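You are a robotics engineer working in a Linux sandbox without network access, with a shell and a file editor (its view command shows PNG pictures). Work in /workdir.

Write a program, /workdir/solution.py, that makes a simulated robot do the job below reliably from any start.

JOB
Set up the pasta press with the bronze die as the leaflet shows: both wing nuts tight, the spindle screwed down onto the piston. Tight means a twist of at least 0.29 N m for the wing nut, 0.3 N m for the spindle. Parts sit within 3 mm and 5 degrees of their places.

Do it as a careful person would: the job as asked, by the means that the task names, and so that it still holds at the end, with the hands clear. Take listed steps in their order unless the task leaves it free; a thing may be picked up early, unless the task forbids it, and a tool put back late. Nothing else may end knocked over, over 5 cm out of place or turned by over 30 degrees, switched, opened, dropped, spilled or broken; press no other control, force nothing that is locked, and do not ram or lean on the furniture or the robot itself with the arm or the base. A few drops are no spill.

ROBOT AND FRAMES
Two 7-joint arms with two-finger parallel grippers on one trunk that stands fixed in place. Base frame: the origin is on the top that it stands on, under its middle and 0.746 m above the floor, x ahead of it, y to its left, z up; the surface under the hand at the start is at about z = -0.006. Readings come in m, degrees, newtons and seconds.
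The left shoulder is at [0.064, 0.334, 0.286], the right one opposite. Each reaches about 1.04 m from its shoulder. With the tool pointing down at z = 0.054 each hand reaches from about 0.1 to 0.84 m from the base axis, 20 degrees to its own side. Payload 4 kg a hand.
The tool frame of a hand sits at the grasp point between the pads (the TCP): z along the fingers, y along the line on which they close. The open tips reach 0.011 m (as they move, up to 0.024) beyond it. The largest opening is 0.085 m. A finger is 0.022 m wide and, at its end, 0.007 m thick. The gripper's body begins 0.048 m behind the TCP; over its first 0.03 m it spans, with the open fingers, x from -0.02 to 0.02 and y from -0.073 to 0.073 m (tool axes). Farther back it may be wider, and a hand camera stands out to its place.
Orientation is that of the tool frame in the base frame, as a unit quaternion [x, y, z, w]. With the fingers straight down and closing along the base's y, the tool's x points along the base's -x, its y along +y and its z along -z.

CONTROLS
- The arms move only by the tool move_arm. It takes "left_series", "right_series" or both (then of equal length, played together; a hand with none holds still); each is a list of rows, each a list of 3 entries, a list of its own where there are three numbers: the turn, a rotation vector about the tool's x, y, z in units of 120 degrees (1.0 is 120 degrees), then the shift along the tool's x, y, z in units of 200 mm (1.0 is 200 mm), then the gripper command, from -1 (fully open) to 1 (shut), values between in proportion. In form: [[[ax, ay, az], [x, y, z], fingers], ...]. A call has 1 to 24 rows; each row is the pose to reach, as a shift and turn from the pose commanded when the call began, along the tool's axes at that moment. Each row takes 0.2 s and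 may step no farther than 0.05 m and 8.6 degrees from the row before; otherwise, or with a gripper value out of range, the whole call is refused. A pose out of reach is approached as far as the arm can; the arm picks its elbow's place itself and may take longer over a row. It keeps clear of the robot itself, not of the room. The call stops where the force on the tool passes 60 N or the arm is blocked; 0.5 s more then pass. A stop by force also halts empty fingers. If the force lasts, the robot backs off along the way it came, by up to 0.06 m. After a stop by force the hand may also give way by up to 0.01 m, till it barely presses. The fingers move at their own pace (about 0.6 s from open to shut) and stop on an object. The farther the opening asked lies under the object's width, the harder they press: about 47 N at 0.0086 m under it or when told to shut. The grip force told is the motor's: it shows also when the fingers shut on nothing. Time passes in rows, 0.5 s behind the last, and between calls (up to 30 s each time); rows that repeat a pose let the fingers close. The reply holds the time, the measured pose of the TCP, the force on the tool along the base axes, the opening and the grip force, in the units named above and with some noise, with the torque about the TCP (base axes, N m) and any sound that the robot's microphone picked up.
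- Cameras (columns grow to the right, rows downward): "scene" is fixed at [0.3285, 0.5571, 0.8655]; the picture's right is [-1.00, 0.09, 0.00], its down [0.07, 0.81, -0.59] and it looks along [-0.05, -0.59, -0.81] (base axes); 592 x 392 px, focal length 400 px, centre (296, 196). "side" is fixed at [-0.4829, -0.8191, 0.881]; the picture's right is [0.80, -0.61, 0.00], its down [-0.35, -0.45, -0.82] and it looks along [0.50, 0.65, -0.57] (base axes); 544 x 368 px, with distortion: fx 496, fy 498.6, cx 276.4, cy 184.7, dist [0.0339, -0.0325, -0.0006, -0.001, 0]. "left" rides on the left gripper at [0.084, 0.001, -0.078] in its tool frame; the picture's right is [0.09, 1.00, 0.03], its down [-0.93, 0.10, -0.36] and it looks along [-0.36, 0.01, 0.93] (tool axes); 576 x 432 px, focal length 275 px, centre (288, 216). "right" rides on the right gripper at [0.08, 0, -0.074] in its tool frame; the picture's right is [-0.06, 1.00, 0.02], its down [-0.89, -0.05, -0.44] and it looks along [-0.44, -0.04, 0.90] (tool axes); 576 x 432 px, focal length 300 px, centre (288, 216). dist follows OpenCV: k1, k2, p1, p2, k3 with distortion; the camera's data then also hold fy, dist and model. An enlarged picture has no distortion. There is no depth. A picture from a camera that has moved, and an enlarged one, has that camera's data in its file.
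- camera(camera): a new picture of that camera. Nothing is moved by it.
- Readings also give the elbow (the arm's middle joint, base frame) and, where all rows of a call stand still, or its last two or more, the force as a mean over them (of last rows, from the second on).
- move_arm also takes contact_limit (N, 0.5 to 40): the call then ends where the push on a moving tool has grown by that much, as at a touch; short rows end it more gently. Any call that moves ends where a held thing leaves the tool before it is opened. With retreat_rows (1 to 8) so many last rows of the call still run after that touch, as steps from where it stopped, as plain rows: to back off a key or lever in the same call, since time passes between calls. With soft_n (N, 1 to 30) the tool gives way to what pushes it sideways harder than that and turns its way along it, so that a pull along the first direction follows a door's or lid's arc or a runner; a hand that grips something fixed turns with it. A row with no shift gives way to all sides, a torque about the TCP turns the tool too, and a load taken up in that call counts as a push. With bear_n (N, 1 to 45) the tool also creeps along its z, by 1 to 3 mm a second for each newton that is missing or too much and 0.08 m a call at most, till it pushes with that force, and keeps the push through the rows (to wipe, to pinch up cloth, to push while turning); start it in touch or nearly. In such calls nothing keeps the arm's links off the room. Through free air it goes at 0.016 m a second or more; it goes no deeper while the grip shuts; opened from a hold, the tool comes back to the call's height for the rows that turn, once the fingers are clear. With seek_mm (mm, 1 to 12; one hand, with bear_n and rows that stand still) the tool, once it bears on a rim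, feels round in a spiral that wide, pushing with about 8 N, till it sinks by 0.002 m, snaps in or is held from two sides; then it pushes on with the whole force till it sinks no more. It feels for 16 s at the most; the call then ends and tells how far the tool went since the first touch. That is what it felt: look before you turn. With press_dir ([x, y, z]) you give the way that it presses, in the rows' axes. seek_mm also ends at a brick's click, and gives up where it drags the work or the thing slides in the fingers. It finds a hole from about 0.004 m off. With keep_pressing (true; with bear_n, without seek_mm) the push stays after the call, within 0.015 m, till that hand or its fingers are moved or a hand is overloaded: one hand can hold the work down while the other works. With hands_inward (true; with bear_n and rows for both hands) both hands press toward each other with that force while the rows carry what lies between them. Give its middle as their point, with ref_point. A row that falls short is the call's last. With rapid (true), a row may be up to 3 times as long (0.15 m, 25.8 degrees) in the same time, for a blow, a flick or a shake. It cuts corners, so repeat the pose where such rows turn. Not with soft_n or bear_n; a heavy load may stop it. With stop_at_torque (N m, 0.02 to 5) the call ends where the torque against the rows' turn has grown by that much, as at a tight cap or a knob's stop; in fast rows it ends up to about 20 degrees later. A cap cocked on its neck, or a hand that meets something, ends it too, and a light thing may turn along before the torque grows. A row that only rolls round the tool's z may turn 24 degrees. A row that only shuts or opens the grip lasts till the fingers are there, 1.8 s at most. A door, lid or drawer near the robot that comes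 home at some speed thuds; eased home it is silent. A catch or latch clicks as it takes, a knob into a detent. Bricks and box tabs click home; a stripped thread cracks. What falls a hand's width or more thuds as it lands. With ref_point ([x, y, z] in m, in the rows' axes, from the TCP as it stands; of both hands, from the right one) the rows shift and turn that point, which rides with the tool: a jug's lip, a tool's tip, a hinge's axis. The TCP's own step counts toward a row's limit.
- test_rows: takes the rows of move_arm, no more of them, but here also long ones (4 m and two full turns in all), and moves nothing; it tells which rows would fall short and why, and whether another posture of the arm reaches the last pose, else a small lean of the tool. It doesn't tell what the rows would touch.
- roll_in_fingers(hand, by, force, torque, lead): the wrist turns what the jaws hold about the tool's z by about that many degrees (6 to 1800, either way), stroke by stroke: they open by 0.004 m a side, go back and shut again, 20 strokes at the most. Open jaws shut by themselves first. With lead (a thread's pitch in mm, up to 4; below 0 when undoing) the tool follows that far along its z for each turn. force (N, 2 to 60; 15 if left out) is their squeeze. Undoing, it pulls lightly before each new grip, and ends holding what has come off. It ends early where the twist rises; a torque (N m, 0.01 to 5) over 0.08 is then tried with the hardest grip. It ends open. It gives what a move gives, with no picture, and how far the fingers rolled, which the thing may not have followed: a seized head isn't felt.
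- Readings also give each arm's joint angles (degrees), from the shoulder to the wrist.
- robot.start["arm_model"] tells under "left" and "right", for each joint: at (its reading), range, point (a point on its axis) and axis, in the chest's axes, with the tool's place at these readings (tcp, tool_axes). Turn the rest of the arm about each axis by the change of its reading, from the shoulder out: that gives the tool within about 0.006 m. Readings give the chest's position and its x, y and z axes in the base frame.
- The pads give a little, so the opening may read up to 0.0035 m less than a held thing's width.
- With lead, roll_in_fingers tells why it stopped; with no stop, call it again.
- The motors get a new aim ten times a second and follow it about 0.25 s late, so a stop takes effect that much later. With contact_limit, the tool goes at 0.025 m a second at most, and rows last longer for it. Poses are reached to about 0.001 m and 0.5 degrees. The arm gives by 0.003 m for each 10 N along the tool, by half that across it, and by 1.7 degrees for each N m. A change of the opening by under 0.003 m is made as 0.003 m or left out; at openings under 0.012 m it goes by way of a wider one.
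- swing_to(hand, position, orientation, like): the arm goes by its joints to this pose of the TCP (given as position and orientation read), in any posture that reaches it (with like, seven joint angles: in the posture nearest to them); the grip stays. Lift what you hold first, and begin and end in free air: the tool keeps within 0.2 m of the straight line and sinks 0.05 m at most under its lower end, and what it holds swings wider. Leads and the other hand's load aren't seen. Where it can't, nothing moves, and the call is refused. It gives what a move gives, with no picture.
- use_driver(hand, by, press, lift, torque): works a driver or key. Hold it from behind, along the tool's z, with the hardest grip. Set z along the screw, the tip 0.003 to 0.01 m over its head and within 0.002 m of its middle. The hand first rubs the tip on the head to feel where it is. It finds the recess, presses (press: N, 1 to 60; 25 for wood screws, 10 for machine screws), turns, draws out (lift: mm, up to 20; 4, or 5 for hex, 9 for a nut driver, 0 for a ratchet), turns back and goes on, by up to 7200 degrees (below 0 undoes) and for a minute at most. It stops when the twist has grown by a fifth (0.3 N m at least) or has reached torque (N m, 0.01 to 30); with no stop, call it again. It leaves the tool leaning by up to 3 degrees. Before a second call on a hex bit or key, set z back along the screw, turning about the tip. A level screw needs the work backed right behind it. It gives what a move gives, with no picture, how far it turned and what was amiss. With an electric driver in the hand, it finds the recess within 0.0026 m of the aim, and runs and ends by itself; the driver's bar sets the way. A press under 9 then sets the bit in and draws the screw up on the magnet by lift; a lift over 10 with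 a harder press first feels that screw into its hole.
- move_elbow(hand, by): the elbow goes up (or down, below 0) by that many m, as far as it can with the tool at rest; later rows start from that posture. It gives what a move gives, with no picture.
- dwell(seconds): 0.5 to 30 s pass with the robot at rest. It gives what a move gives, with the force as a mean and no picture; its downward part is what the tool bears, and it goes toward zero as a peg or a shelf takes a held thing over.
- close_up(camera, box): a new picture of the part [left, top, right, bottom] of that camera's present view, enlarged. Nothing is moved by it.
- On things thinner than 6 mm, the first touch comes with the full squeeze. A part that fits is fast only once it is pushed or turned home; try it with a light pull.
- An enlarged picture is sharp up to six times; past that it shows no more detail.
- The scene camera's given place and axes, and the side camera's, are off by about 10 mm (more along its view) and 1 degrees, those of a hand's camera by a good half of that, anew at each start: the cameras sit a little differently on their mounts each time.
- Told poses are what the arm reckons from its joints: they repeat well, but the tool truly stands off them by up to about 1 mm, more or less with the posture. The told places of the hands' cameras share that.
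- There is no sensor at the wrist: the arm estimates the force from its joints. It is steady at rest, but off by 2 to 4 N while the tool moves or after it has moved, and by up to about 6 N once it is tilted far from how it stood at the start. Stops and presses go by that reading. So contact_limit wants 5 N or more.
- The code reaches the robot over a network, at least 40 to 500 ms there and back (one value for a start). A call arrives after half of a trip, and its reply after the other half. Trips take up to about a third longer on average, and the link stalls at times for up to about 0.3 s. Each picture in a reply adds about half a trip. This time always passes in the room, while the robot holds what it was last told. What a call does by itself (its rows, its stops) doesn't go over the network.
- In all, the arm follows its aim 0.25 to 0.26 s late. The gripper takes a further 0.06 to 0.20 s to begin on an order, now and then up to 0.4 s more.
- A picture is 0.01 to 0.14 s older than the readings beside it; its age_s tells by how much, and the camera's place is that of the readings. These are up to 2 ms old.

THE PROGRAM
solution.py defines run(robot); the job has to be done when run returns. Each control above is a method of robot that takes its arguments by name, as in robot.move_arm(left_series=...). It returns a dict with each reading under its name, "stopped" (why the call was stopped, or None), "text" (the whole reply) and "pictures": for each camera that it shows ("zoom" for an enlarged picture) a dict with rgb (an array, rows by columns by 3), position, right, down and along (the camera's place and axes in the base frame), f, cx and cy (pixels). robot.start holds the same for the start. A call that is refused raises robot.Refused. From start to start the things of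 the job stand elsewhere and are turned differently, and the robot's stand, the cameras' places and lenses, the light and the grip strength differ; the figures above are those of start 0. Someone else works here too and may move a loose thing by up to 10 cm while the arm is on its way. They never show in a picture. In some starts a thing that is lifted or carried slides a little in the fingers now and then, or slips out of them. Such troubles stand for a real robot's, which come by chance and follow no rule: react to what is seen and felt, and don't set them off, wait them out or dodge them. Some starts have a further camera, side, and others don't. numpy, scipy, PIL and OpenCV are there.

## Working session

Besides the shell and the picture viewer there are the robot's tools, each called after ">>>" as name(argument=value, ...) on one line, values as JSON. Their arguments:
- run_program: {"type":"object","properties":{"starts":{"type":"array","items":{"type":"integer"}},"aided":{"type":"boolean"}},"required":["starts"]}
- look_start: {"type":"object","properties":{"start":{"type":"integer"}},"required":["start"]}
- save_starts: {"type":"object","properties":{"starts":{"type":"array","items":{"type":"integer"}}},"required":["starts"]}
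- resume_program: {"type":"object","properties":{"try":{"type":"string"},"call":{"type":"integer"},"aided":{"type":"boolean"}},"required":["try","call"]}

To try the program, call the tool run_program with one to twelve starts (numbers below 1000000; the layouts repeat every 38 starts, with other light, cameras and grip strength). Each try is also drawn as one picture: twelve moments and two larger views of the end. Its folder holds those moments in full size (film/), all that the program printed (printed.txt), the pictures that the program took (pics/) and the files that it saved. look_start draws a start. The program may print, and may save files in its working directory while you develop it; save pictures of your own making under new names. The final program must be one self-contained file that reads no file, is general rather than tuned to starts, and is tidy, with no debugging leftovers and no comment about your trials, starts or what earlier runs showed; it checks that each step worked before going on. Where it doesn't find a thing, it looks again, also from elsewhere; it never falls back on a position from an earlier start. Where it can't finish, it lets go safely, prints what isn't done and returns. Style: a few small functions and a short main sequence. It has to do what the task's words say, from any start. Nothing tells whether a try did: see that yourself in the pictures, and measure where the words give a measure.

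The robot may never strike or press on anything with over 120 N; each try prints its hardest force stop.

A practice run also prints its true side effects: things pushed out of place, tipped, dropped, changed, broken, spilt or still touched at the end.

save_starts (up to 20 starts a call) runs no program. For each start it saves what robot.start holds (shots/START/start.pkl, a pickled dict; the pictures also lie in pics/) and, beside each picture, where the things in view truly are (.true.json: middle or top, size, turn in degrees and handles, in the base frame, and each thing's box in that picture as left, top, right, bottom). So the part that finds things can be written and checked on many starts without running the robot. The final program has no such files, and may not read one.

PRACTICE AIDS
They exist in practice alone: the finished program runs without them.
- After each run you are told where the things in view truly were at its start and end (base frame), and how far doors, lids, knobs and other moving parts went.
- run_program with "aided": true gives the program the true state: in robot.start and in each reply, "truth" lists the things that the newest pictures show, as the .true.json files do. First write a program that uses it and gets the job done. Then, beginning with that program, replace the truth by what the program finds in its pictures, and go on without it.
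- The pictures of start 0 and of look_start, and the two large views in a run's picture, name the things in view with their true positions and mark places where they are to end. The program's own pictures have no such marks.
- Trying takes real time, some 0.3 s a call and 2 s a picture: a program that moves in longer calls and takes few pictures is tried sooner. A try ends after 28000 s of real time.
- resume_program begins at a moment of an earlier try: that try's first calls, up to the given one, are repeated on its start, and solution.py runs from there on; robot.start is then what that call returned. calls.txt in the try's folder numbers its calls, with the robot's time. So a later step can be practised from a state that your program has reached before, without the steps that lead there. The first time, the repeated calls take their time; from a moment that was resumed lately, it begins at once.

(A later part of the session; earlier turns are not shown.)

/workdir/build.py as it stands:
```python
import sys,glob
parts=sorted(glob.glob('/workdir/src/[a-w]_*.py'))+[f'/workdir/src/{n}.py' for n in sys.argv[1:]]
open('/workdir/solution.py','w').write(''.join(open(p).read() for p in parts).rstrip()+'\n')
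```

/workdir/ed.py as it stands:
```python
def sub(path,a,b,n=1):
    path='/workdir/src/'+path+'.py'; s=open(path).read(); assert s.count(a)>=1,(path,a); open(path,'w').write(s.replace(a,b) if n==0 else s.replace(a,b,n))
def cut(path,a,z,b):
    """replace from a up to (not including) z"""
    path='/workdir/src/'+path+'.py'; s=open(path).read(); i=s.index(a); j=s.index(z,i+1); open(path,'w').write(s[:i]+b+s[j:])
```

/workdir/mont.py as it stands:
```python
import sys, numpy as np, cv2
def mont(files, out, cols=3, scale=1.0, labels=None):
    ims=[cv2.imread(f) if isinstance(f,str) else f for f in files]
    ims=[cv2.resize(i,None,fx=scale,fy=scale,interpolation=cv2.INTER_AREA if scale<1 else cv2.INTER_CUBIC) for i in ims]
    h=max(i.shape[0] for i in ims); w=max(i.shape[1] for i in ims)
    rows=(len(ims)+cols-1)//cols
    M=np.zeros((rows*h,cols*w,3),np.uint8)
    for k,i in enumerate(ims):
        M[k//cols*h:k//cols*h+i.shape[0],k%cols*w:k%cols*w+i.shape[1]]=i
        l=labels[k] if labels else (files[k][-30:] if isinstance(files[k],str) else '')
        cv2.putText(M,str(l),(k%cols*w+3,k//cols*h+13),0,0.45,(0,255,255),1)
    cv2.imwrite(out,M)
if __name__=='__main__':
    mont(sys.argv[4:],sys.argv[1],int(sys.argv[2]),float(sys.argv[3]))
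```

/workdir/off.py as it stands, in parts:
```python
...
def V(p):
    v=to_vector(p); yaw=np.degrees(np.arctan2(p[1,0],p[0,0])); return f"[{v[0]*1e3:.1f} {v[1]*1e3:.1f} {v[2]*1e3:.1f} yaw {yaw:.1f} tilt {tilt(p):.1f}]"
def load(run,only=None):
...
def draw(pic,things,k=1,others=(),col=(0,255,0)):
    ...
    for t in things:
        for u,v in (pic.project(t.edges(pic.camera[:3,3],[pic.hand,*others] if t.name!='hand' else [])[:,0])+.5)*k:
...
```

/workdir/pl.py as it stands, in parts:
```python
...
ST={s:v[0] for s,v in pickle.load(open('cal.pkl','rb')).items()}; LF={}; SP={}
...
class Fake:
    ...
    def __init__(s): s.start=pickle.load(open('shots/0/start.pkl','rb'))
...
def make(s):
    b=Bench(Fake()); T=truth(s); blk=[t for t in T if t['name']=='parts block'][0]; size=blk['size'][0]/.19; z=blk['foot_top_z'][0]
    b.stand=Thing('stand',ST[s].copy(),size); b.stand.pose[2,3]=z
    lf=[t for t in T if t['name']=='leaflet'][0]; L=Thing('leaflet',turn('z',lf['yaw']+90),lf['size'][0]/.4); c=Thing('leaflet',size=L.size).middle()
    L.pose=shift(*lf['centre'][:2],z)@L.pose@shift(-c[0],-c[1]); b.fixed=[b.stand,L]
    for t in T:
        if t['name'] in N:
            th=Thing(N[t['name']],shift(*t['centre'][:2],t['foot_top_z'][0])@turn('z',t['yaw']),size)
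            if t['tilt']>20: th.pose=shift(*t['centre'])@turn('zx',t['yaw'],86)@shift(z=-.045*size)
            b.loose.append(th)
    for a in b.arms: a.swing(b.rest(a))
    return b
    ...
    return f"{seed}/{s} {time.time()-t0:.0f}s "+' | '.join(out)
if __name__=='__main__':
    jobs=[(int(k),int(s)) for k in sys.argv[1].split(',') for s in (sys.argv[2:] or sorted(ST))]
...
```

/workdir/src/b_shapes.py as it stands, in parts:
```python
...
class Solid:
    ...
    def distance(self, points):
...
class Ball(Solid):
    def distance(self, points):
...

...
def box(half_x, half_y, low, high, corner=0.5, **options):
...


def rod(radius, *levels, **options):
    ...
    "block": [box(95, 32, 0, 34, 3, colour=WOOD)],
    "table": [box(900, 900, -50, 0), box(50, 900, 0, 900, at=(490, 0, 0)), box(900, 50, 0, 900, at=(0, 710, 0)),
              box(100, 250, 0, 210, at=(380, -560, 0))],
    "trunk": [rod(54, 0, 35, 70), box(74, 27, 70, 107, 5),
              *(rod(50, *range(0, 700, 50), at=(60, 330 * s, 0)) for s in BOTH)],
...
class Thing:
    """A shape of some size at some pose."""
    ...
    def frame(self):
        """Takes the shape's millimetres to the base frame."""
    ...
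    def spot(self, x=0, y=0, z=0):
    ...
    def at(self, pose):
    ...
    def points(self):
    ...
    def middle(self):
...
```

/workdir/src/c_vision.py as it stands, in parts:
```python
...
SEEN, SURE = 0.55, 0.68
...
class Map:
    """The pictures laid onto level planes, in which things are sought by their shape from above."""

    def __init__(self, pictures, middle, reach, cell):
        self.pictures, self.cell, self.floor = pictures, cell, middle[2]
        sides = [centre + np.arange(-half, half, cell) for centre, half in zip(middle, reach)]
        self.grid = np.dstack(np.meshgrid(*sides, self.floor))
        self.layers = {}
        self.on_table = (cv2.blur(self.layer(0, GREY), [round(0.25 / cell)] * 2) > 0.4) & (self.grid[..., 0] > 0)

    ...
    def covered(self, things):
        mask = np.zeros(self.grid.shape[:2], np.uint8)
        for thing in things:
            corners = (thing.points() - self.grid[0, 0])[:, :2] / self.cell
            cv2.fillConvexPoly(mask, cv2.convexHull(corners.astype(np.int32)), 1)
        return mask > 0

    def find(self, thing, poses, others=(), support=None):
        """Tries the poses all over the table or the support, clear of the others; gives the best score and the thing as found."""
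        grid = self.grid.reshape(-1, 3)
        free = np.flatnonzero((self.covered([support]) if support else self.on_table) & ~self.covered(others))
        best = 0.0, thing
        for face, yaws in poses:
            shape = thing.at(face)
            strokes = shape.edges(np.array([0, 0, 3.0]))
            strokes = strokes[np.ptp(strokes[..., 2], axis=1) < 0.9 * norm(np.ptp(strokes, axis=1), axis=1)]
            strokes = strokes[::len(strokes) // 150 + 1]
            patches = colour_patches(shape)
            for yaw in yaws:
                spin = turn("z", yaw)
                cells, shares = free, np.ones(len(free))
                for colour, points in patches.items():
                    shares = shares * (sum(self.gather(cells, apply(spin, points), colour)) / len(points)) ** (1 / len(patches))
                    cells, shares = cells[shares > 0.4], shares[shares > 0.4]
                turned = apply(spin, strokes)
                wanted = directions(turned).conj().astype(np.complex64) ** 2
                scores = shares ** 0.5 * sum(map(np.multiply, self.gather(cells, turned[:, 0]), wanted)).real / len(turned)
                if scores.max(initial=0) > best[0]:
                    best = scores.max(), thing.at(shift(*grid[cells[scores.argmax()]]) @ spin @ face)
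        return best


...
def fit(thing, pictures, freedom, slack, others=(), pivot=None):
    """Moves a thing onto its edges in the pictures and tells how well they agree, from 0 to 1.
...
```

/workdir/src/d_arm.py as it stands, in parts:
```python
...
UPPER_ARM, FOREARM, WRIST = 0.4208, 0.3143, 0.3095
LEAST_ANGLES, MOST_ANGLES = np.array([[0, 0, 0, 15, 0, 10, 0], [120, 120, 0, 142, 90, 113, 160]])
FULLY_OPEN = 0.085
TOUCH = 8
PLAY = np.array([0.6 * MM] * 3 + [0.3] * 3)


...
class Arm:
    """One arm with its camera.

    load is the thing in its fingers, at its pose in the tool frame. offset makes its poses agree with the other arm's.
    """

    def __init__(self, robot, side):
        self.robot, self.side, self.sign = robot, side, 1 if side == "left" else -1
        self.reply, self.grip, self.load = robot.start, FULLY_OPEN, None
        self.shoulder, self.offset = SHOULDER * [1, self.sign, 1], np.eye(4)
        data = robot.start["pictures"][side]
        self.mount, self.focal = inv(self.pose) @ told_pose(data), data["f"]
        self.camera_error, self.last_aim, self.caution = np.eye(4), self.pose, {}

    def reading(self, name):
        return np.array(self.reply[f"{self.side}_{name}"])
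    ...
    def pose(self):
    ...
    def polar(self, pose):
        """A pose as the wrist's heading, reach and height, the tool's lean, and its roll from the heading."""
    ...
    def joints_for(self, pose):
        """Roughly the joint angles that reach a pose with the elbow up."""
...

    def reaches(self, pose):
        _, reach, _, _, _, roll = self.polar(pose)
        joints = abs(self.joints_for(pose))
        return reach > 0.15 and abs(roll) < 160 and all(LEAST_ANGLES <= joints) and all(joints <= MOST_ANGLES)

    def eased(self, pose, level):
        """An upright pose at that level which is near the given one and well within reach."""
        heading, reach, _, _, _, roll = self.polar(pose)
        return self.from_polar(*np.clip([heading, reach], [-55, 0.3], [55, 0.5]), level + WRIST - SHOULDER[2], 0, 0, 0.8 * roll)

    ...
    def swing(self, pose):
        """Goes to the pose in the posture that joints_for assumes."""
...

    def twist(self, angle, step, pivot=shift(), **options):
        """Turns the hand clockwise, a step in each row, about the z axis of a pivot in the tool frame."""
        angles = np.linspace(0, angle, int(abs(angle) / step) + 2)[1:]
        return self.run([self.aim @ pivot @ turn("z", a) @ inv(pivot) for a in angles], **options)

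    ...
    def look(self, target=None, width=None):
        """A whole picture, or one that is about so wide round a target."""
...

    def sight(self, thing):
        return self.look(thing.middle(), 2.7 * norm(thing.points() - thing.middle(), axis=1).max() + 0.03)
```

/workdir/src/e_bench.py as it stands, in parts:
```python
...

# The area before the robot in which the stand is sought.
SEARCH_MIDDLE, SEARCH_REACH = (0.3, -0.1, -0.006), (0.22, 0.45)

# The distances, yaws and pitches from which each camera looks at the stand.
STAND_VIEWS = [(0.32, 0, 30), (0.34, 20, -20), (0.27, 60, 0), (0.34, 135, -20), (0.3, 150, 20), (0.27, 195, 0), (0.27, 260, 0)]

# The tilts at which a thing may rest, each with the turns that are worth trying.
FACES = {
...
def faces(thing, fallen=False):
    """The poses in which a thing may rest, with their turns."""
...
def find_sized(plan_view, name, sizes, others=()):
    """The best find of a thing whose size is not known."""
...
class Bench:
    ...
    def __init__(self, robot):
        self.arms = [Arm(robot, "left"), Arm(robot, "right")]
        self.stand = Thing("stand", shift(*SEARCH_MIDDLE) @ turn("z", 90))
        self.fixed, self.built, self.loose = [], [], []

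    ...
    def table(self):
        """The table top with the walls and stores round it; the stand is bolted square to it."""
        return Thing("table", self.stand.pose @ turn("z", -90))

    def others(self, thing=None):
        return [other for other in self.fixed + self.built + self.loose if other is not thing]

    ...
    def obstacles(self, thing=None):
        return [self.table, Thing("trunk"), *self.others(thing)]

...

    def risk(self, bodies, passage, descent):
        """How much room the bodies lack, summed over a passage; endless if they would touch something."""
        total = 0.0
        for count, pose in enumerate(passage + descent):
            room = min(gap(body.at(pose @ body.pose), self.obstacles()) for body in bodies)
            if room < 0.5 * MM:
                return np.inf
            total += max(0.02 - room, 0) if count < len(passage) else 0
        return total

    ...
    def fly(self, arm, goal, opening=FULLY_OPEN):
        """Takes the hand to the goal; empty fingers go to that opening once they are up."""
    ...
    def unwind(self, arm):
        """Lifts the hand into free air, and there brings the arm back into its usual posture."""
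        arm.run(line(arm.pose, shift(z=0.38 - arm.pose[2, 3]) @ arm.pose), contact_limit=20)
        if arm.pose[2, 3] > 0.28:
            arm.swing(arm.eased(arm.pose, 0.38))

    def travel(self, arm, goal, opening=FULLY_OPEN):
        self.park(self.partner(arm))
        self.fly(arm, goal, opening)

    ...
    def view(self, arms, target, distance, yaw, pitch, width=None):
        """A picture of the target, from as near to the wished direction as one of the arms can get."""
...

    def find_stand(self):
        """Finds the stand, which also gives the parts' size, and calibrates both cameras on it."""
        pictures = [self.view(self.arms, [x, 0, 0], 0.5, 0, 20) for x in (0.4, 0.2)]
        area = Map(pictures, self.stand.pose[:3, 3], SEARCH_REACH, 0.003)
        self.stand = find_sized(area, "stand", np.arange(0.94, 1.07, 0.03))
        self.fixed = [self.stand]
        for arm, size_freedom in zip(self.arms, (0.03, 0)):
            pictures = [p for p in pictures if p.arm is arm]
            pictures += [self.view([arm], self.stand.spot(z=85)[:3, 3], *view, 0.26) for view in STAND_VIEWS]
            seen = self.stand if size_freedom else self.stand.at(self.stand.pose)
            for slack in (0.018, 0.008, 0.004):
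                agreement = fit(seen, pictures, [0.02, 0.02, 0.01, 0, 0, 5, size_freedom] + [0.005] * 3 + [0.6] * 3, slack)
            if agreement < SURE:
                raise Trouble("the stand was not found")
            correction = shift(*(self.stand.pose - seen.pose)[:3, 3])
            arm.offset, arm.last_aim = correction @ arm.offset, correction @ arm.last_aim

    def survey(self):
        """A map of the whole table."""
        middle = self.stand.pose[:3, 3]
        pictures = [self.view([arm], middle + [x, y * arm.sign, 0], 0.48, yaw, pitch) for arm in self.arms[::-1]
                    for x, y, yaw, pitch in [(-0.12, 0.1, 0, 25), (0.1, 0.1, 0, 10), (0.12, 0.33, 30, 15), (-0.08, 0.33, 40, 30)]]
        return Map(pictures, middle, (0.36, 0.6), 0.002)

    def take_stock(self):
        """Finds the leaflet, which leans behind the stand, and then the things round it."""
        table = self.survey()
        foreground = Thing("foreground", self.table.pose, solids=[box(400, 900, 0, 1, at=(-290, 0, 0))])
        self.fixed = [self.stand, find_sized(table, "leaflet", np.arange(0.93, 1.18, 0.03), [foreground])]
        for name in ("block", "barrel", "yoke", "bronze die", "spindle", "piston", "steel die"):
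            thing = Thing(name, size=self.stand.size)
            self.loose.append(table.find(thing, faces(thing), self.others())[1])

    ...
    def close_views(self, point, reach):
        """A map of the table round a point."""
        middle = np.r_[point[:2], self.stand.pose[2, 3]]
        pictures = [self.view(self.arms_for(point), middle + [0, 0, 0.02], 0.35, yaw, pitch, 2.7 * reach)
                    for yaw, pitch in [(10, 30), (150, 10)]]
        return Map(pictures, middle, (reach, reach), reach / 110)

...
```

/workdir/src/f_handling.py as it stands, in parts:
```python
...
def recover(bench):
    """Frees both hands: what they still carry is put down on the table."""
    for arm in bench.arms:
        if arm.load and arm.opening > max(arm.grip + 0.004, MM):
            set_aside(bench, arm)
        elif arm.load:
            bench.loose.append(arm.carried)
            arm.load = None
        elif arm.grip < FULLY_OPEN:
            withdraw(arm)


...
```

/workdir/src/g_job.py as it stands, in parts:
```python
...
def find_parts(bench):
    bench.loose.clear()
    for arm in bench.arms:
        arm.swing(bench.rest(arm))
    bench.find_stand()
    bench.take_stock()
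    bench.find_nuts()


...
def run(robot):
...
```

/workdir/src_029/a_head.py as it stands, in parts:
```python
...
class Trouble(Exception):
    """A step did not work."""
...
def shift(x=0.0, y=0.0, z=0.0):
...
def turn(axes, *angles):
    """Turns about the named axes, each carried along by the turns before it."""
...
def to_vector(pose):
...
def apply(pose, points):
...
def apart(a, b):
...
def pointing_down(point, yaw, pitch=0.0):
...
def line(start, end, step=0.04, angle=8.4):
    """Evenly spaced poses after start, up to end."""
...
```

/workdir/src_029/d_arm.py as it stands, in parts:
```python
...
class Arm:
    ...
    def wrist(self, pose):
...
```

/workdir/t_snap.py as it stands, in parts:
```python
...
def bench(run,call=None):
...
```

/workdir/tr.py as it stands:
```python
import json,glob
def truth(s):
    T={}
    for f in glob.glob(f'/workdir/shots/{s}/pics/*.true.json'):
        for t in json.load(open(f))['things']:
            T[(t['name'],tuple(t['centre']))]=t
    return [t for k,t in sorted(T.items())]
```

```bash
cd /workdir; export OMP_NUM_THREADS=1; grep -h "^left\|^right\|SHORT" runs/064_start{21,5,19}/printed.txt | cut -c1-150; cat > t_nod.py <<'E'
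from pl import ST
from off import *
from multiprocessing import Pool
import os
def one(run):
    arms,P=load(run); s=int(run.split('start')[1]); out=f'{s}'
    for ks in ([3,5],[2,3,4,5],range(6)):
        t=time.time(); ps=[P[k] for k in ks]; m=Map(ps,np.array([.28,0,-.006]),(.25,.45),.003)
        sc,st=max((m.find(th,faces(th)) for th in [Thing('stand',size=z) for z in np.arange(.94,1.07,.03)]),key=lambda f:f[0])
        s2,_=m.find(st,faces(st),[Thing('x',st.pose,solids=[rod(60,0,1)])])
        d=to_vector(inv(ST[s%38])@st.pose); out+=f" | {sc:.2f}/{s2:.2f} {norm(d[:2])*1e3:.0f}mm {d[5]:.0f}"
    for a in arms.values():
        g=st.at(st.pose); ps=[p for p in P if p.arm is a]
        qs=[fit(g,ps,[0.02,0.02,0.01,0,0,5,.03]+[0.005]*3+[0.6]*3,sl) for sl in (0.018,0.008,0.004)]; d=to_vector(inv(ST[s%38])@g.pose)
        out+=f" || q{qs[0]:.2f} {qs[-1]:.2f} {norm(d[:2])*1e3:.0f}mm {d[5]:.0f}"
    return out
if __name__=='__main__':
    for r in Pool(2).imap(one,[os.path.basename(x) for x in glob.glob('runs/064*')]): print(r,flush=True)
E
python3 t_nod.py; python3 - <<'E'
from off import *
ims=[]
for s in (21,59,1,19):
    a,P=load(f'064_start{s}'); ims+=[draw(P[k],[],.6) for k in (2,3,4,5)]
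mont(ims,'v/a.png',4,1,['']*16)
E
```

```text
left None [353.9 119.3 339.3 yaw -179.8 tilt 163.3] [0.216 0.334 0.676]
left None [271.0 118.6 378.2 yaw -179.7 tilt 146.5] [0.219  0.3371 0.6747]
right None [407.5 -301.8 338.0 yaw 180.0 tilt 163.1] [ 0.2641 -0.5109  0.6061]
right None [324.9 -302.2 377.6 yaw 179.9 tilt 146.3] [ 0.2481 -0.4959  0.624 ]
left None [293.1 253.1 383.4 yaw -179.9 tilt 163.0] [0.1691 0.4829 0.6622]
left None [210.4 252.9 422.9 yaw 180.0 tilt 145.9] [0.1651 0.4791 0.6648]
right None [335.1 -173.0 373.0 yaw 179.9 tilt 162.9] [ 0.2059 -0.3969  0.675 ]
right None [252.8 -172.7 412.9 yaw 180.0 tilt 146.2] [ 0.208  -0.4     0.6739]
left None [225.9 333.9 410.8 yaw 179.9 tilt 163.1] [0.048  0.4952 0.673 ]
   SHORT c5 left want [143.3 334.1 450.1 yaw 179.9 tilt 146.1] is [184.3 333.7 430.5 yaw 179.8 tilt 154.5] q[ 72. -18.  51.  98.   4. 118. 156.] model
left None [184.3 333.7 430.5 yaw 179.8 tilt 154.5] [0.0269 0.4518 0.6871]
right None [284.7 30.0 292.2 yaw 180.0 tilt 162.8] [ 0.19   -0.2111  0.6681]
right None [201.8 30.1 332.3 yaw -180.0 tilt 145.6] [ 0.1937 -0.213   0.667 ]
3 | 0.55/0.30 3mm 0 | 0.48/0.30 3mm 0 | 0.48/0.30 5mm 0 || q0.76 0.76 1mm -1 || q0.74 0.74 0mm -0
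1 | 0.78/0.20 4mm 0 | 0.77/0.25 4mm 0 | 0.77/0.24 4mm 0 || q0.86 0.86 4mm 0 || q0.00 0.00 4mm 0
23 | 0.58/0.31 7mm 4 | 0.59/0.23 6mm 4 | 0.57/0.25 6mm 4 || q0.75 0.75 4mm 0 || q0.85 0.85 7mm 0
8 | 0.49/0.28 8mm -0 | 0.44/0.29 8mm -0 | 0.42/0.29 5mm -0 || q0.73 0.73 4mm -0 || q0.77 0.77 5mm 0
19 | 0.50/0.24 5mm -1 | 0.46/0.23 4mm -1 | 0.45/0.25 2mm -1 || q0.72 0.73 7mm -0 || q0.76 0.76 2mm -0
21 | 0.41/0.21 6mm -2 | 0.42/0.19 9mm 2 | 0.43/0.18 9mm 2 || q0.80 0.80 3mm 0 || q0.76 0.76 4mm -0
39 | 0.67/0.22 4mm 0 | 0.67/0.20 4mm 0 | 0.68/0.19 4mm 0 || q0.80 0.80 12mm -0 || q0.87 0.87 10mm -0
97 | 0.54/0.21 2mm 2 | 0.48/0.21 4mm -2 | 0.47/0.19 4mm -2 || q0.82 0.82 2mm -0 || q0.79 0.79 3mm 0
59 | 0.57/0.25 4mm -2 | 0.50/0.23 4mm -2 | 0.47/0.18 4mm -2 || q0.79 0.79 5mm 0 || q0.61 0.61 10mm -0
5 | 0.27/0.20 277mm 8 | 0.45/0.28 4mm -1 | 0.41/0.25 4mm -1 || q0.66 0.66 7mm 0 || q0.74 0.74 1mm -0
25 | 0.51/0.23 9mm 0 | 0.49/0.23 9mm 0 | 0.51/0.25 9mm 0 || q0.83 0.83 3mm 0 || q0.80 0.79 2mm 0
12 | 0.55/0.28 4mm 1 | 0.57/0.24 4mm 1 | 0.58/0.24 6mm 1 || q0.82 0.82 1mm 0 || q0.79 0.79 2mm -0
```

View /workdir/v/a.png

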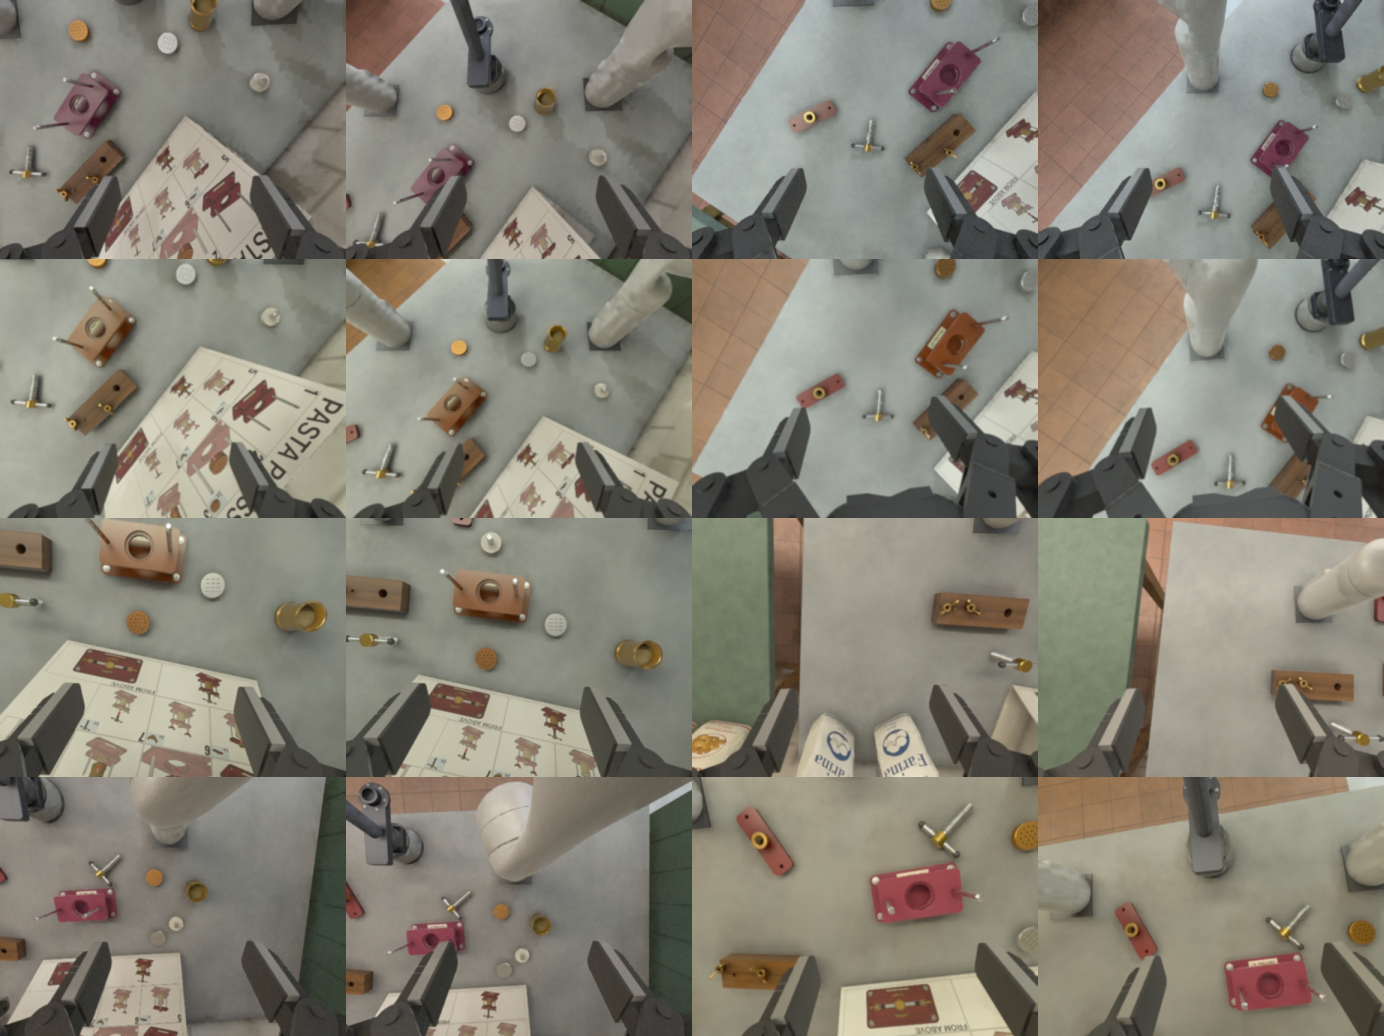

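```bash
cd /workdir; export OMP_NUM_THREADS=1; python3 - <<'E'
from ed import *
sub('b_shapes','''    "table": [box(900, 900, -50, 0), box(50, 900, 0, 900, at=(490, 0, 0)), box(900, 50, 0, 900, at=(0, 710, 0)),
              box(100, 250, 0, 210, at=(380, -560, 0))],
''','''    "table": [box(900, 900, -50, 0)],
    "walls": [box(300, 900, 0, 900, at=(740, 0, 0)), box(900, 300, 0, 900, at=(0, 960, 0))],
    "flour bags": [box(100, 250, 0, 210, at=(380, -560, 0))],
''')
# map in a frame
cut('c_vision','    def __init__(self, pictures, middle, reach, cell):','        self.layers = {}','''    def __init__(self, pictures, middle, reach, cell):
        self.pictures, self.cell, self.floor = pictures, cell, middle[2, 3]
        self.corner = middle @ shift(*-np.array(reach))
        self.grid = apply(self.corner, np.dstack(np.meshgrid(*(np.arange(0, 2 * half, cell) for half in reach), 0)))
''')
sub('c_vision','(thing.points() - self.grid[0, 0])[:, :2] / self.cell','apply(inv(self.corner), thing.points())[:, :2] / self.cell')
sub('c_vision','        grid = self.grid.reshape(-1, 3)\n','')
sub('c_vision','''                    best = scores.max(), thing.at(shift(*grid[cells[scores.argmax()]]) @ spin @ face)
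''','''                    row, column = divmod(cells[scores.argmax()], self.grid.shape[1])
                    best = scores.max(), thing.at(self.corner @ shift(column * self.cell, row * self.cell) @ spin @ face)
''')
# arm
sub('d_arm','''    load is the thing in its fingers, at its pose in the tool frame. offset makes its poses agree with the other arm's.
''','''    load is the thing in its fingers, at its pose in the tool frame. offset makes its poses agree with the other arm's.
    rest is where it waits while the other arm works.
''')
sub('d_arm','''        self.camera_error, self.last_aim, self.caution = np.eye(4), self.pose, {}
''','''        self.camera_error, self.last_aim, self.caution = np.eye(4), self.pose, {}
        self.rest, self.walls = self.pose, None
''')
cut('d_arm','    def reaches(self, pose):','    def eased','''    def reaches(self, pose):
        heading, reach, _, _, _, roll = self.polar(pose)
        joints = self.joints_for(pose)
        elbow = self.shoulder + apply(turn("zy", heading, joints[1]), [0, 0, UPPER_ARM])
        in_range = all(LEAST_ANGLES <= abs(joints)) and all(abs(joints) <= MOST_ANGLES)
        return reach > 0.15 and abs(roll) < 160 and in_range and self.walls.distance(elbow) > 0.07

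''')
sub('d_arm','''    def twist(self''','''    def settle(self, walls, stand):
        """Chooses a rest on the arm's own side of the stand, well off the walls, and goes there."""
        places = [apply(shift(*self.shoulder[:2], HIGH) @ turn("z", heading), [reach, 0, 0])
                  for heading in range(-60, 61, 5) for reach in np.arange(0.25, 0.46, 0.02)]
        wish = np.array([0.38, stand.pose[1, 3] + 0.46 * self.sign, HIGH])
        place = min(places, key=lambda place: norm(place - wish) - 10 * min(walls.distance(place), 0.17))
        self.rest, self.walls = pointing_down(place, 90 * self.sign), walls
        self.swing(self.rest)

    def twist(self''')
sub('d_arm','''TOUCH = 8
''','''TOUCH = 8
HIGH = 0.38
''')
sub('d_arm','''    def sight(self, thing):''','''    def glance(self, sway, nod):
        """A picture for which only the hand turns, about its wrist."""
        self.run([self.rest @ shift(z=-WRIST) @ turn("xy", sway, nod) @ shift(z=WRIST)] * 2)
        return self.look()

    def sight(self, thing):''')
# bench
cut('e_bench','# The area before','# The distances','''# The area before the robot in which the stand is sought, and the sways and nods of the hands in the search.
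SEARCH_MIDDLE, SEARCH_REACH = shift(0.3, -0.05, -0.006), (0.25, 0.45)
GLANCES = [(0, 17), (0, 34), (0, 0), (25, 10), (-25, 10)]

''')
sub('e_bench','Thing("stand", shift(*SEARCH_MIDDLE) @ turn("z", 90))','Thing("stand")')
cut('e_bench','''        """The table top with''','    def others','''        """The frame of the table and the room: the stand is bolted square to them."""
        return self.stand.pose @ turn("z", -90)

''')
cut('e_bench','        return [self.table, Thing("trunk")','    def risk','''        return [*(Thing(name, self.table) for name in ("table", "walls", "flour bags")), Thing("trunk"), *self.others(thing)]

    def park(self, arm):
        if apart(arm.pose, arm.rest) > 0.02:
            self.fly(arm, arm.rest)
            arm.swing(arm.rest)

''')
cut('e_bench','''        """Lifts the hand into free air''','    def travel','''        """Lifts the hand into free air, and from there brings the arm back into its usual posture."""
        arm.run(line(arm.pose, shift(z=HIGH - arm.pose[2, 3]) @ arm.pose), contact_limit=20)
        if arm.pose[2, 3] > HIGH - 0.1:
            arm.swing(arm.rest)

''')
cut('e_bench','    def find_stand(self):','    def survey','''    def spot_stand(self):
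        """Finds the stand roughly; till then the walls are not known, so the arms stay where they are."""
        pictures = []
        for sway, nod in GLANCES:
            pictures += [arm.glance(sway, nod) for arm in self.arms]
            self.stand = find_sized(Map(pictures, SEARCH_MIDDLE, SEARCH_REACH, 0.003), "stand", np.arange(0.94, 1.07, 0.03))
            for arm in self.arms:
                if fit(self.stand.at(self.stand.pose), [p for p in pictures if p.arm is arm], STAND_FREEDOM + [0.03], 0.018) > SURE:
                    self.fixed = [self.stand]
                    return
        raise Trouble("the stand was not found")

    def calibrate(self):
        """Measures the stand, which also gives the parts' size, and calibrates both cameras on it."""
        for arm, size_freedom in zip(self.arms, (0.03, 0)):
            pictures = [self.view([arm], self.stand.spot(z=85)[:3, 3], *view, 0.26) for view in STAND_VIEWS]
            seen = self.stand if size_freedom else self.stand.at(self.stand.pose)
            for slack in (0.018, 0.008, 0.004):
                agreement = fit(seen, pictures, STAND_FREEDOM + [size_freedom] + [0.005] * 3 + [0.6] * 3, slack)
            if agreement < SURE:
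                raise Trouble("the stand was not measured")
            correction = shift(*(self.stand.pose - seen.pose)[:3, 3])
            arm.offset, arm.last_aim = correction @ arm.offset, correction @ arm.last_aim

''')
sub('e_bench','''# The tilts at which''','''STAND_FREEDOM = [0.02, 0.02, 0.01, 0, 0, 5]

# The tilts at which''')
sub('e_bench','''(0.27, 260, 0)]

STAND_FREEDOM''','''(0.27, 260, 0)]
STAND_FREEDOM''')
sub('e_bench','Map(pictures, middle, (0.36, 0.6), 0.002)','Map(pictures, self.table, (0.36, 0.6), 0.002)')
sub('e_bench','self.table.pose','self.table')
sub('e_bench','Map(pictures, middle, (reach, reach)','Map(pictures, shift(*middle), (reach, reach)')
cut('g_job','''    for arm in bench.arms:
        arm.swing(bench.rest''','    bench.take_stock','''    if not bench.fixed:
        bench.spot_stand()
    for arm in bench.arms:
        arm.settle(Thing("walls", bench.table), bench.stand)
    bench.calibrate()
''')
E
grep -n "table\b" src/[e-g]*.py | grep -v '"""' | cut -c1-170; python3 - <<'E'
from pl import ST
from off import *
import os
for run in [os.path.basename(x) for x in glob.glob('runs/064*')]:
    arms,P=load(run); s=int(run.split('start')[1]); out=f'{s}'
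    for ks in ([2,4],[2,4,3,5],[2,4,3,5,0,1]):
        ps=[P[k] for k in ks]; st=find_sized(Map(ps,SEARCH_MIDDLE,SEARCH_REACH,.003),'stand',np.arange(.94,1.07,.03))
        d=to_vector(inv(ST[s%38])@st.pose); out+=f" | {norm(d[:2])*1e3:.0f}mm {d[5]:.0f} s{st.size:.2f}"
        for a in arms.values():
            g=st.at(st.pose); q=fit(g,[p for p in ps if p.arm is a],STAND_FREEDOM+[.03],.018);d=to_vector(inv(ST[s%38])@g.pose); out+=f" q{q:.2f}({norm(d[:3])*1e3:.0f},{d[5]:.0f})"
    print(out,flush=True)
E
```

```text
src/e_bench.py:69:    def table(self):
src/e_bench.py:84:        return [*(Thing(name, self.table) for name in ("table", "walls", "flour bags")), Thing("trunk"), *self.others(thing)]
src/e_bench.py:178:        return Map(pictures, self.table, (0.36, 0.6), 0.002)
src/e_bench.py:182:        table = self.survey()
src/e_bench.py:183:        foreground = Thing("foreground", self.table, solids=[box(400, 900, 0, 1, at=(-290, 0, 0))])
src/e_bench.py:184:        self.fixed = [self.stand, find_sized(table, "leaflet", np.arange(0.93, 1.18, 0.03), [foreground])]
src/e_bench.py:187:            self.loose.append(table.find(thing, faces(thing), self.others())[1])
src/e_bench.py:244:        table, ruled_out = self.survey(), []
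src/e_bench.py:246:            _, guess = table.find(thing, faces(thing, fallen=True), self.others(thing) + ruled_out)
src/g_job.py:193:        arm.settle(Thing("walls", bench.table), bench.stand)
3 | 6mm 0 s0.94 q0.75(6,-1) q0.71(6,0) | 5mm 0 s0.94 q0.74(20,-1) q0.69(13,0) | 3mm 0 s0.94 q0.76(20,-1) q0.68(9,0)
1 | 5mm 0 s1.03 q0.88(7,0) q0.00(7,0) | 6mm 0 s1.03 q0.86(13,0) q0.00(8,0) | 6mm 0 s1.03 q0.86(13,0) q0.00(8,0)
23 | 5mm 4 s1.03 q0.76(6,1) q0.86(12,-0) | 5mm 4 s1.06 q0.69(6,1) q0.83(30,0) | 3mm -0 s1.06 q0.68(6,1) q0.83(30,0)
8 | 4mm -0 s1.03 q0.71(5,0) q0.75(10,-0) | 10mm -0 s1.03 q0.72(27,0) q0.77(9,-0) | 4mm 4 s1.06 q0.73(21,0) q0.77(9,-0)
19 | 4mm -1 s0.94 q0.75(6,-0) q0.75(2,0) | 4mm -1 s0.94 q0.69(40,0) q0.73(4,0) | 4mm -1 s0.97 q0.71(52,-0) q0.68(3,0)
21 | 6mm -2 s0.94 q0.80(8,0) q0.74(8,-0) | 6mm -2 s0.94 q0.76(14,0) q0.70(12,-0) | 6mm -2 s0.94 q0.79(14,0) q0.75(10,0)
39 | 4mm 0 s1.06 q0.76(7,0) q0.00(12,0) | 4mm 0 s1.06 q0.75(18,0) q0.87(12,-0) | 4mm 0 s1.06 q0.79(34,0) q0.87(12,-0)
97 | 2mm 2 s0.97 q0.77(4,-0) q0.78(10,-0) | 2mm 2 s0.97 q0.77(38,-0) q0.77(9,-0) | 5mm -2 s0.94 q0.78(40,-0) q0.79(6,-0)
59 | 5mm -2 s0.94 q0.81(7,-0) q0.72(8,-1) | 5mm -2 s0.94 q0.79(32,-0) q0.51(20,-1) | 5mm -2 s0.94 q0.79(32,-0) q0.58(21,0)
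5 | 3mm -1 s1.00 q0.79(13,-0) q0.81(8,-0) | 4mm -1 s1.00 q0.59(18,-1) q0.69(5,-0) | 4mm -1 s1.00 q0.63(23,-0) q0.72(4,-0)
25 | 7mm 0 s1.03 q0.79(15,-0) q0.80(12,0) | 7mm 0 s1.03 q0.79(27,0) q0.75(9,0) | 7mm 0 s1.03 q0.76(31,0) q0.78(11,0)
12 | 4mm 1 s0.94 q0.80(6,-0) q0.76(5,-0) | 4mm 1 s0.94 q0.76(15,-0) q0.72(27,-0) | 4mm 1 s0.94 q0.78(10,-0) q0.79(27,-0)
```

```bash
cd /workdir; export OMP_NUM_THREADS=1; python3 - <<'E'
from ed import *
cut('e_bench','            self.stand = find_sized(Map','                    self.fixed =','''            guess = find_sized(Map(pictures, SEARCH_MIDDLE, SEARCH_REACH, 0.003), "stand", np.arange(0.94, 1.07, 0.03))
            for arm in self.arms:
                self.stand = guess.at(guess.pose)
                if fit(self.stand, [p for p in pictures if p.arm is arm], [0.02, 0.02, 0, 0, 0, 5, 0.03], 0.018) > SURE:
''')
sub('e_bench','STAND_FREEDOM = [0.02, 0.02, 0.01, 0, 0, 5]\n','')
sub('e_bench','STAND_FREEDOM + [size_freedom]','[0.02, 0.02, 0.01, 0, 0, 5, size_freedom]')
E
cat > t_cal.py <<'E'
from off import *
from multiprocessing import Pool
import os
def one(run):
    arms,P=load(run,only=range(9)); P=P[:9]; s=int(run.split('start')[1]); a=P[0].arm; out=f'{s}'
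    blk=[t for t in truth(s%38) if t['name']=='parts block'][0]; size=blk['size'][0]/.19; z=blk['foot_top_z'][0]
    for ps in (P,P[2:]):
        a.camera_error=np.eye(4); st=Thing(*load.fits[0]['thing'])
        qs=[fit(st,ps,[0.02,0.02,0.01,0,0,5,.03]+[0.005]*3+[0.6]*3,sl) for sl in (0.018,0.008,0.004)]
        out+=f" | ds {st.size-size:.4f} dz {(st.pose[2,3]-z)*1e3:.1f} q{qs[-1]:.2f}"
    return out
if __name__=='__main__':
    for r in Pool(2).imap(one,[os.path.basename(x) for x in glob.glob('runs/06[01]*')]): print(r,flush=True)
E
python3 t_cal.py; python3 - <<'E'
from pl import ST
from off import *
import os
for run in [os.path.basename(x) for x in glob.glob('runs/064*')]:
    arms,P=load(run); s=int(run.split('start')[1]); out=f'{s}'
    for ks in ([2,4],[2,4,3,5]):
        ps=[P[k] for k in ks]; st=find_sized(Map(ps,SEARCH_MIDDLE,SEARCH_REACH,.003),'stand',np.arange(.94,1.07,.03))
        out+=f" |"
        for a in arms.values():
            g=st.at(st.pose); q=fit(g,[p for p in ps if p.arm is a],[0.02, 0.02, 0, 0, 0, 5, 0.03],.018);d=to_vector(inv(ST[s%38])@g.pose); out+=f" q{q:.2f}({norm(d[:3])*1e3:.0f},{d[5]:.0f},{g.size:.2f})"
    print(out,flush=True)
E
```

```text
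84 | ds -0.0035 dz 0.6 q0.81 | ds -0.0038 dz 0.5 q0.83
81 | ds 0.0027 dz -0.4 q0.79 | ds 0.0013 dz -0.3 q0.81
86 | ds 0.0019 dz -0.1 q0.81 | ds -0.0027 dz 0.3 q0.83
80 | ds -0.0002 dz -0.6 q0.78 | ds -0.0029 dz -0.5 q0.80
88 | ds 0.0001 dz -0.3 q0.85 | ds 0.0000 dz -0.4 q0.85
91 | ds -0.0037 dz 0.2 q0.80 | ds -0.0002 dz -0.1 q0.83
89 | ds 0.0030 dz -0.3 q0.79 | ds 0.0068 dz -0.7 q0.83
77 | ds -0.0019 dz -0.4 q0.82 | ds -0.0021 dz -0.4 q0.83
79 | ds 0.0016 dz -0.0 q0.79 | ds 0.0046 dz -0.2 q0.81
85 | ds -0.0029 dz -0.9 q0.76 | ds -0.0067 dz -0.5 q0.80
83 | ds 0.0023 dz -1.0 q0.82 | ds -0.0023 dz -0.5 q0.84
76 | ds 0.0027 dz -0.3 q0.81 | ds 0.0036 dz -0.3 q0.83
87 | ds 0.0039 dz -0.3 q0.81 | ds 0.0028 dz -0.2 q0.83
82 | ds -0.0022 dz -0.7 q0.81 | ds -0.0015 dz -0.8 q0.83
78 | ds -0.0023 dz -0.1 q0.75 | ds 0.0010 dz -0.4 q0.78
90 | ds -0.0006 dz -0.7 q0.81 | ds -0.0057 dz -0.3 q0.84
3 | q0.75(7,-1,0.93) q0.71(6,0,0.93) | q0.71(7,-1,0.93) q0.68(5,0,0.93)
1 | q0.88(6,0,1.02) q0.00(7,0,1.03) | q0.86(6,0,1.02) q0.00(8,0,1.03)
23 | q0.76(6,1,1.04) q0.86(13,-0,1.05) | q0.69(7,1,1.03) q0.65(15,0,1.04)
8 | q0.71(6,0,1.05) q0.75(10,-0,1.03) | q0.63(6,1,1.04) q0.77(10,-0,1.03)
19 | q0.75(7,-0,0.98) q0.75(3,0,0.96) | q0.67(8,0,0.98) q0.72(4,0,0.96)
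21 | q0.80(9,0,0.95) q0.74(8,-0,0.94) | q0.74(9,0,0.95) q0.70(8,-0,0.94)
39 | q0.76(7,0,1.06) q0.00(12,0,1.05) | q0.74(7,0,1.06) q0.87(10,-0,1.05)
97 | q0.77(5,-0,0.97) q0.78(7,-0,0.94) | q0.71(5,-0,0.97) q0.77(6,-0,0.94)
59 | q0.81(6,-0,0.93) q0.72(7,-1,0.93) | q0.70(4,0,0.92) q0.50(7,-1,0.93)
5 | q0.79(15,-0,1.01) q0.81(6,-0,0.99) | q0.56(15,-1,1.01) q0.69(6,-0,0.99)
25 | q0.79(16,-0,1.03) q0.80(10,0,1.01) | q0.74(15,0,1.03) q0.74(10,0,1.01)
12 | q0.80(6,-0,0.94) q0.77(6,-0,0.95) | q0.75(5,-0,0.94) q0.67(6,-1,0.94)
```

```bash
cd /workdir; export OMP_NUM_THREADS=1; python3 - <<'E'
from ed import *
cut('e_bench','                self.stand = guess.at','                    return\n','''                seen = guess.at(guess.pose)
                if fit(seen, [p for p in pictures if p.arm is arm], [0.02, 0.02, 0, 0, 0, 5, 0.03], 0.018) > SURE:
                    self.stand, self.fixed = seen, [seen]
''')
sub('e_bench','STAND_VIEWS = [(0.32, 0, 30), (0.34, 20, -20), (0.27, 60, 0), (0.34, 135, -20), (0.3, 150, 20), (0.27, 195, 0), (0.27, 260, 0)]',
'''STAND_VIEWS = [(0.45, 0, 20), (0.32, 0, 30), (0.34, 20, -20), (0.27, 60, 0),
               (0.34, 135, -20), (0.3, 150, 20), (0.27, 195, 0), (0.27, 260, 0)]''')
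sub('e_bench','GLANCES = [(0, 17), (0, 34), (0, 0), (25, 10), (-25, 10)]','GLANCES = [(0, 17), (0, 34), (20, 10), (-20, 10), (0, 0)]')
sub('e_bench','        if apart(arm.pose, arm.rest) > 0.02:','        if arm.walls and apart(arm.pose, arm.rest) > 0.02:')
sub('g_job','''    if not bench.fixed:
        bench.spot_stand()''','    bench.spot_stand()')
E
sed -i 's/for a in b.arms: a.swing(b.rest(a))/for a in b.arms: a.settle(Thing("walls",b.table),b.stand)/' pl.py; python3 - <<'E'
from pl import *
for s in (21,12,25,0,3,8):
    b=make(s); print(s,[V(a.rest) for a in b.arms],[a.reaches(a.rest) for a in b.arms],[a.joints_for(a.rest).round() for a in b.arms])
E
python3 pl.py 0,1,2,50 21
```

```text
21 ['[304.7 215.9 380.0 yaw -90.0 tilt 180.0]', '[395.9 -565.2 380.0 yaw 90.0 tilt 180.0]'] [np.True_, np.True_] [array([25., -6.,  0., 99.,  0., 87., 65.]), array([-35.,  13.,   0.,  78.,   0.,  89., 125.])]
12 ['[385.0 272.7 380.0 yaw -90.0 tilt 180.0]', '[378.2 -648.2 380.0 yaw 90.0 tilt 180.0]'] [np.True_, np.True_] [array([10.,  2.,  0., 91.,  0., 87., 80.]), array([-45.,  19.,   0.,  70.,   0.,  91., 135.])]
25 ['[374.1 593.5 380.0 yaw -90.0 tilt 180.0]', '[388.7 -358.8 380.0 yaw 90.0 tilt 180.0]'] [np.True_, np.True_] [array([-40.,  13.,   0.,  78.,   0.,  89., 130.]), array([-5.,  2.,  0., 91.,  0., 87., 95.])]
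0 ['[380.4 515.0 380.0 yaw -90.0 tilt 180.0]', '[385.0 -387.3 380.0 yaw 90.0 tilt 180.0]'] [np.True_, np.True_] [array([-30.,   8.,   0.,  85.,   0.,  88., 120.]), array([-10.,   2.,   0.,  91.,   0.,  87., 100.])]
3 ['[380.4 515.0 380.0 yaw -90.0 tilt 180.0]', '[385.0 -387.3 380.0 yaw 90.0 tilt 180.0]'] [np.True_, np.True_] [array([-30.,   8.,   0.,  85.,   0.,  88., 120.]), array([-10.,   2.,   0.,  91.,   0.,  87., 100.])]
8 ['[377.2 477.9 380.0 yaw -90.0 tilt 180.0]', '[370.1 -442.9 380.0 yaw 90.0 tilt 180.0]'] [np.True_, np.True_] [array([-25.,   5.,   0.,  88.,   0.,  87., 115.]), array([-20.,   2.,   0.,  91.,   0.,  87., 110.])]
0/21 13s br:l0 | ba:r0 | pi:r0 | yo:r0w41 | wi:r0 | wi:r0 | sp:r31 ->32,7 r0
1/21 18s br:l0 | ba:r0 | pi:l0 | yo:r0w41 | wi:r0 | wi:r0 | sp:r31 ->32,7 r0
2/21 16s br:l0 | ba:r0 | pi:(fly 17 walls unreach 1) r0 (fly 21 barrel unreach 1) | yo:r0w41 | wi:r0 | wi:r0 | sp:r31 ->32,7 r0
50/21 36s br:l0 | ba:r0 | pi:r0 | yo:r0w41 | wi:r0 | wi:r0 | sp:r1 ->38,7T86 r31 ->32,7 r0
```

```bash
cd /workdir; python3 build.py dev
```

```text
(no output)
```

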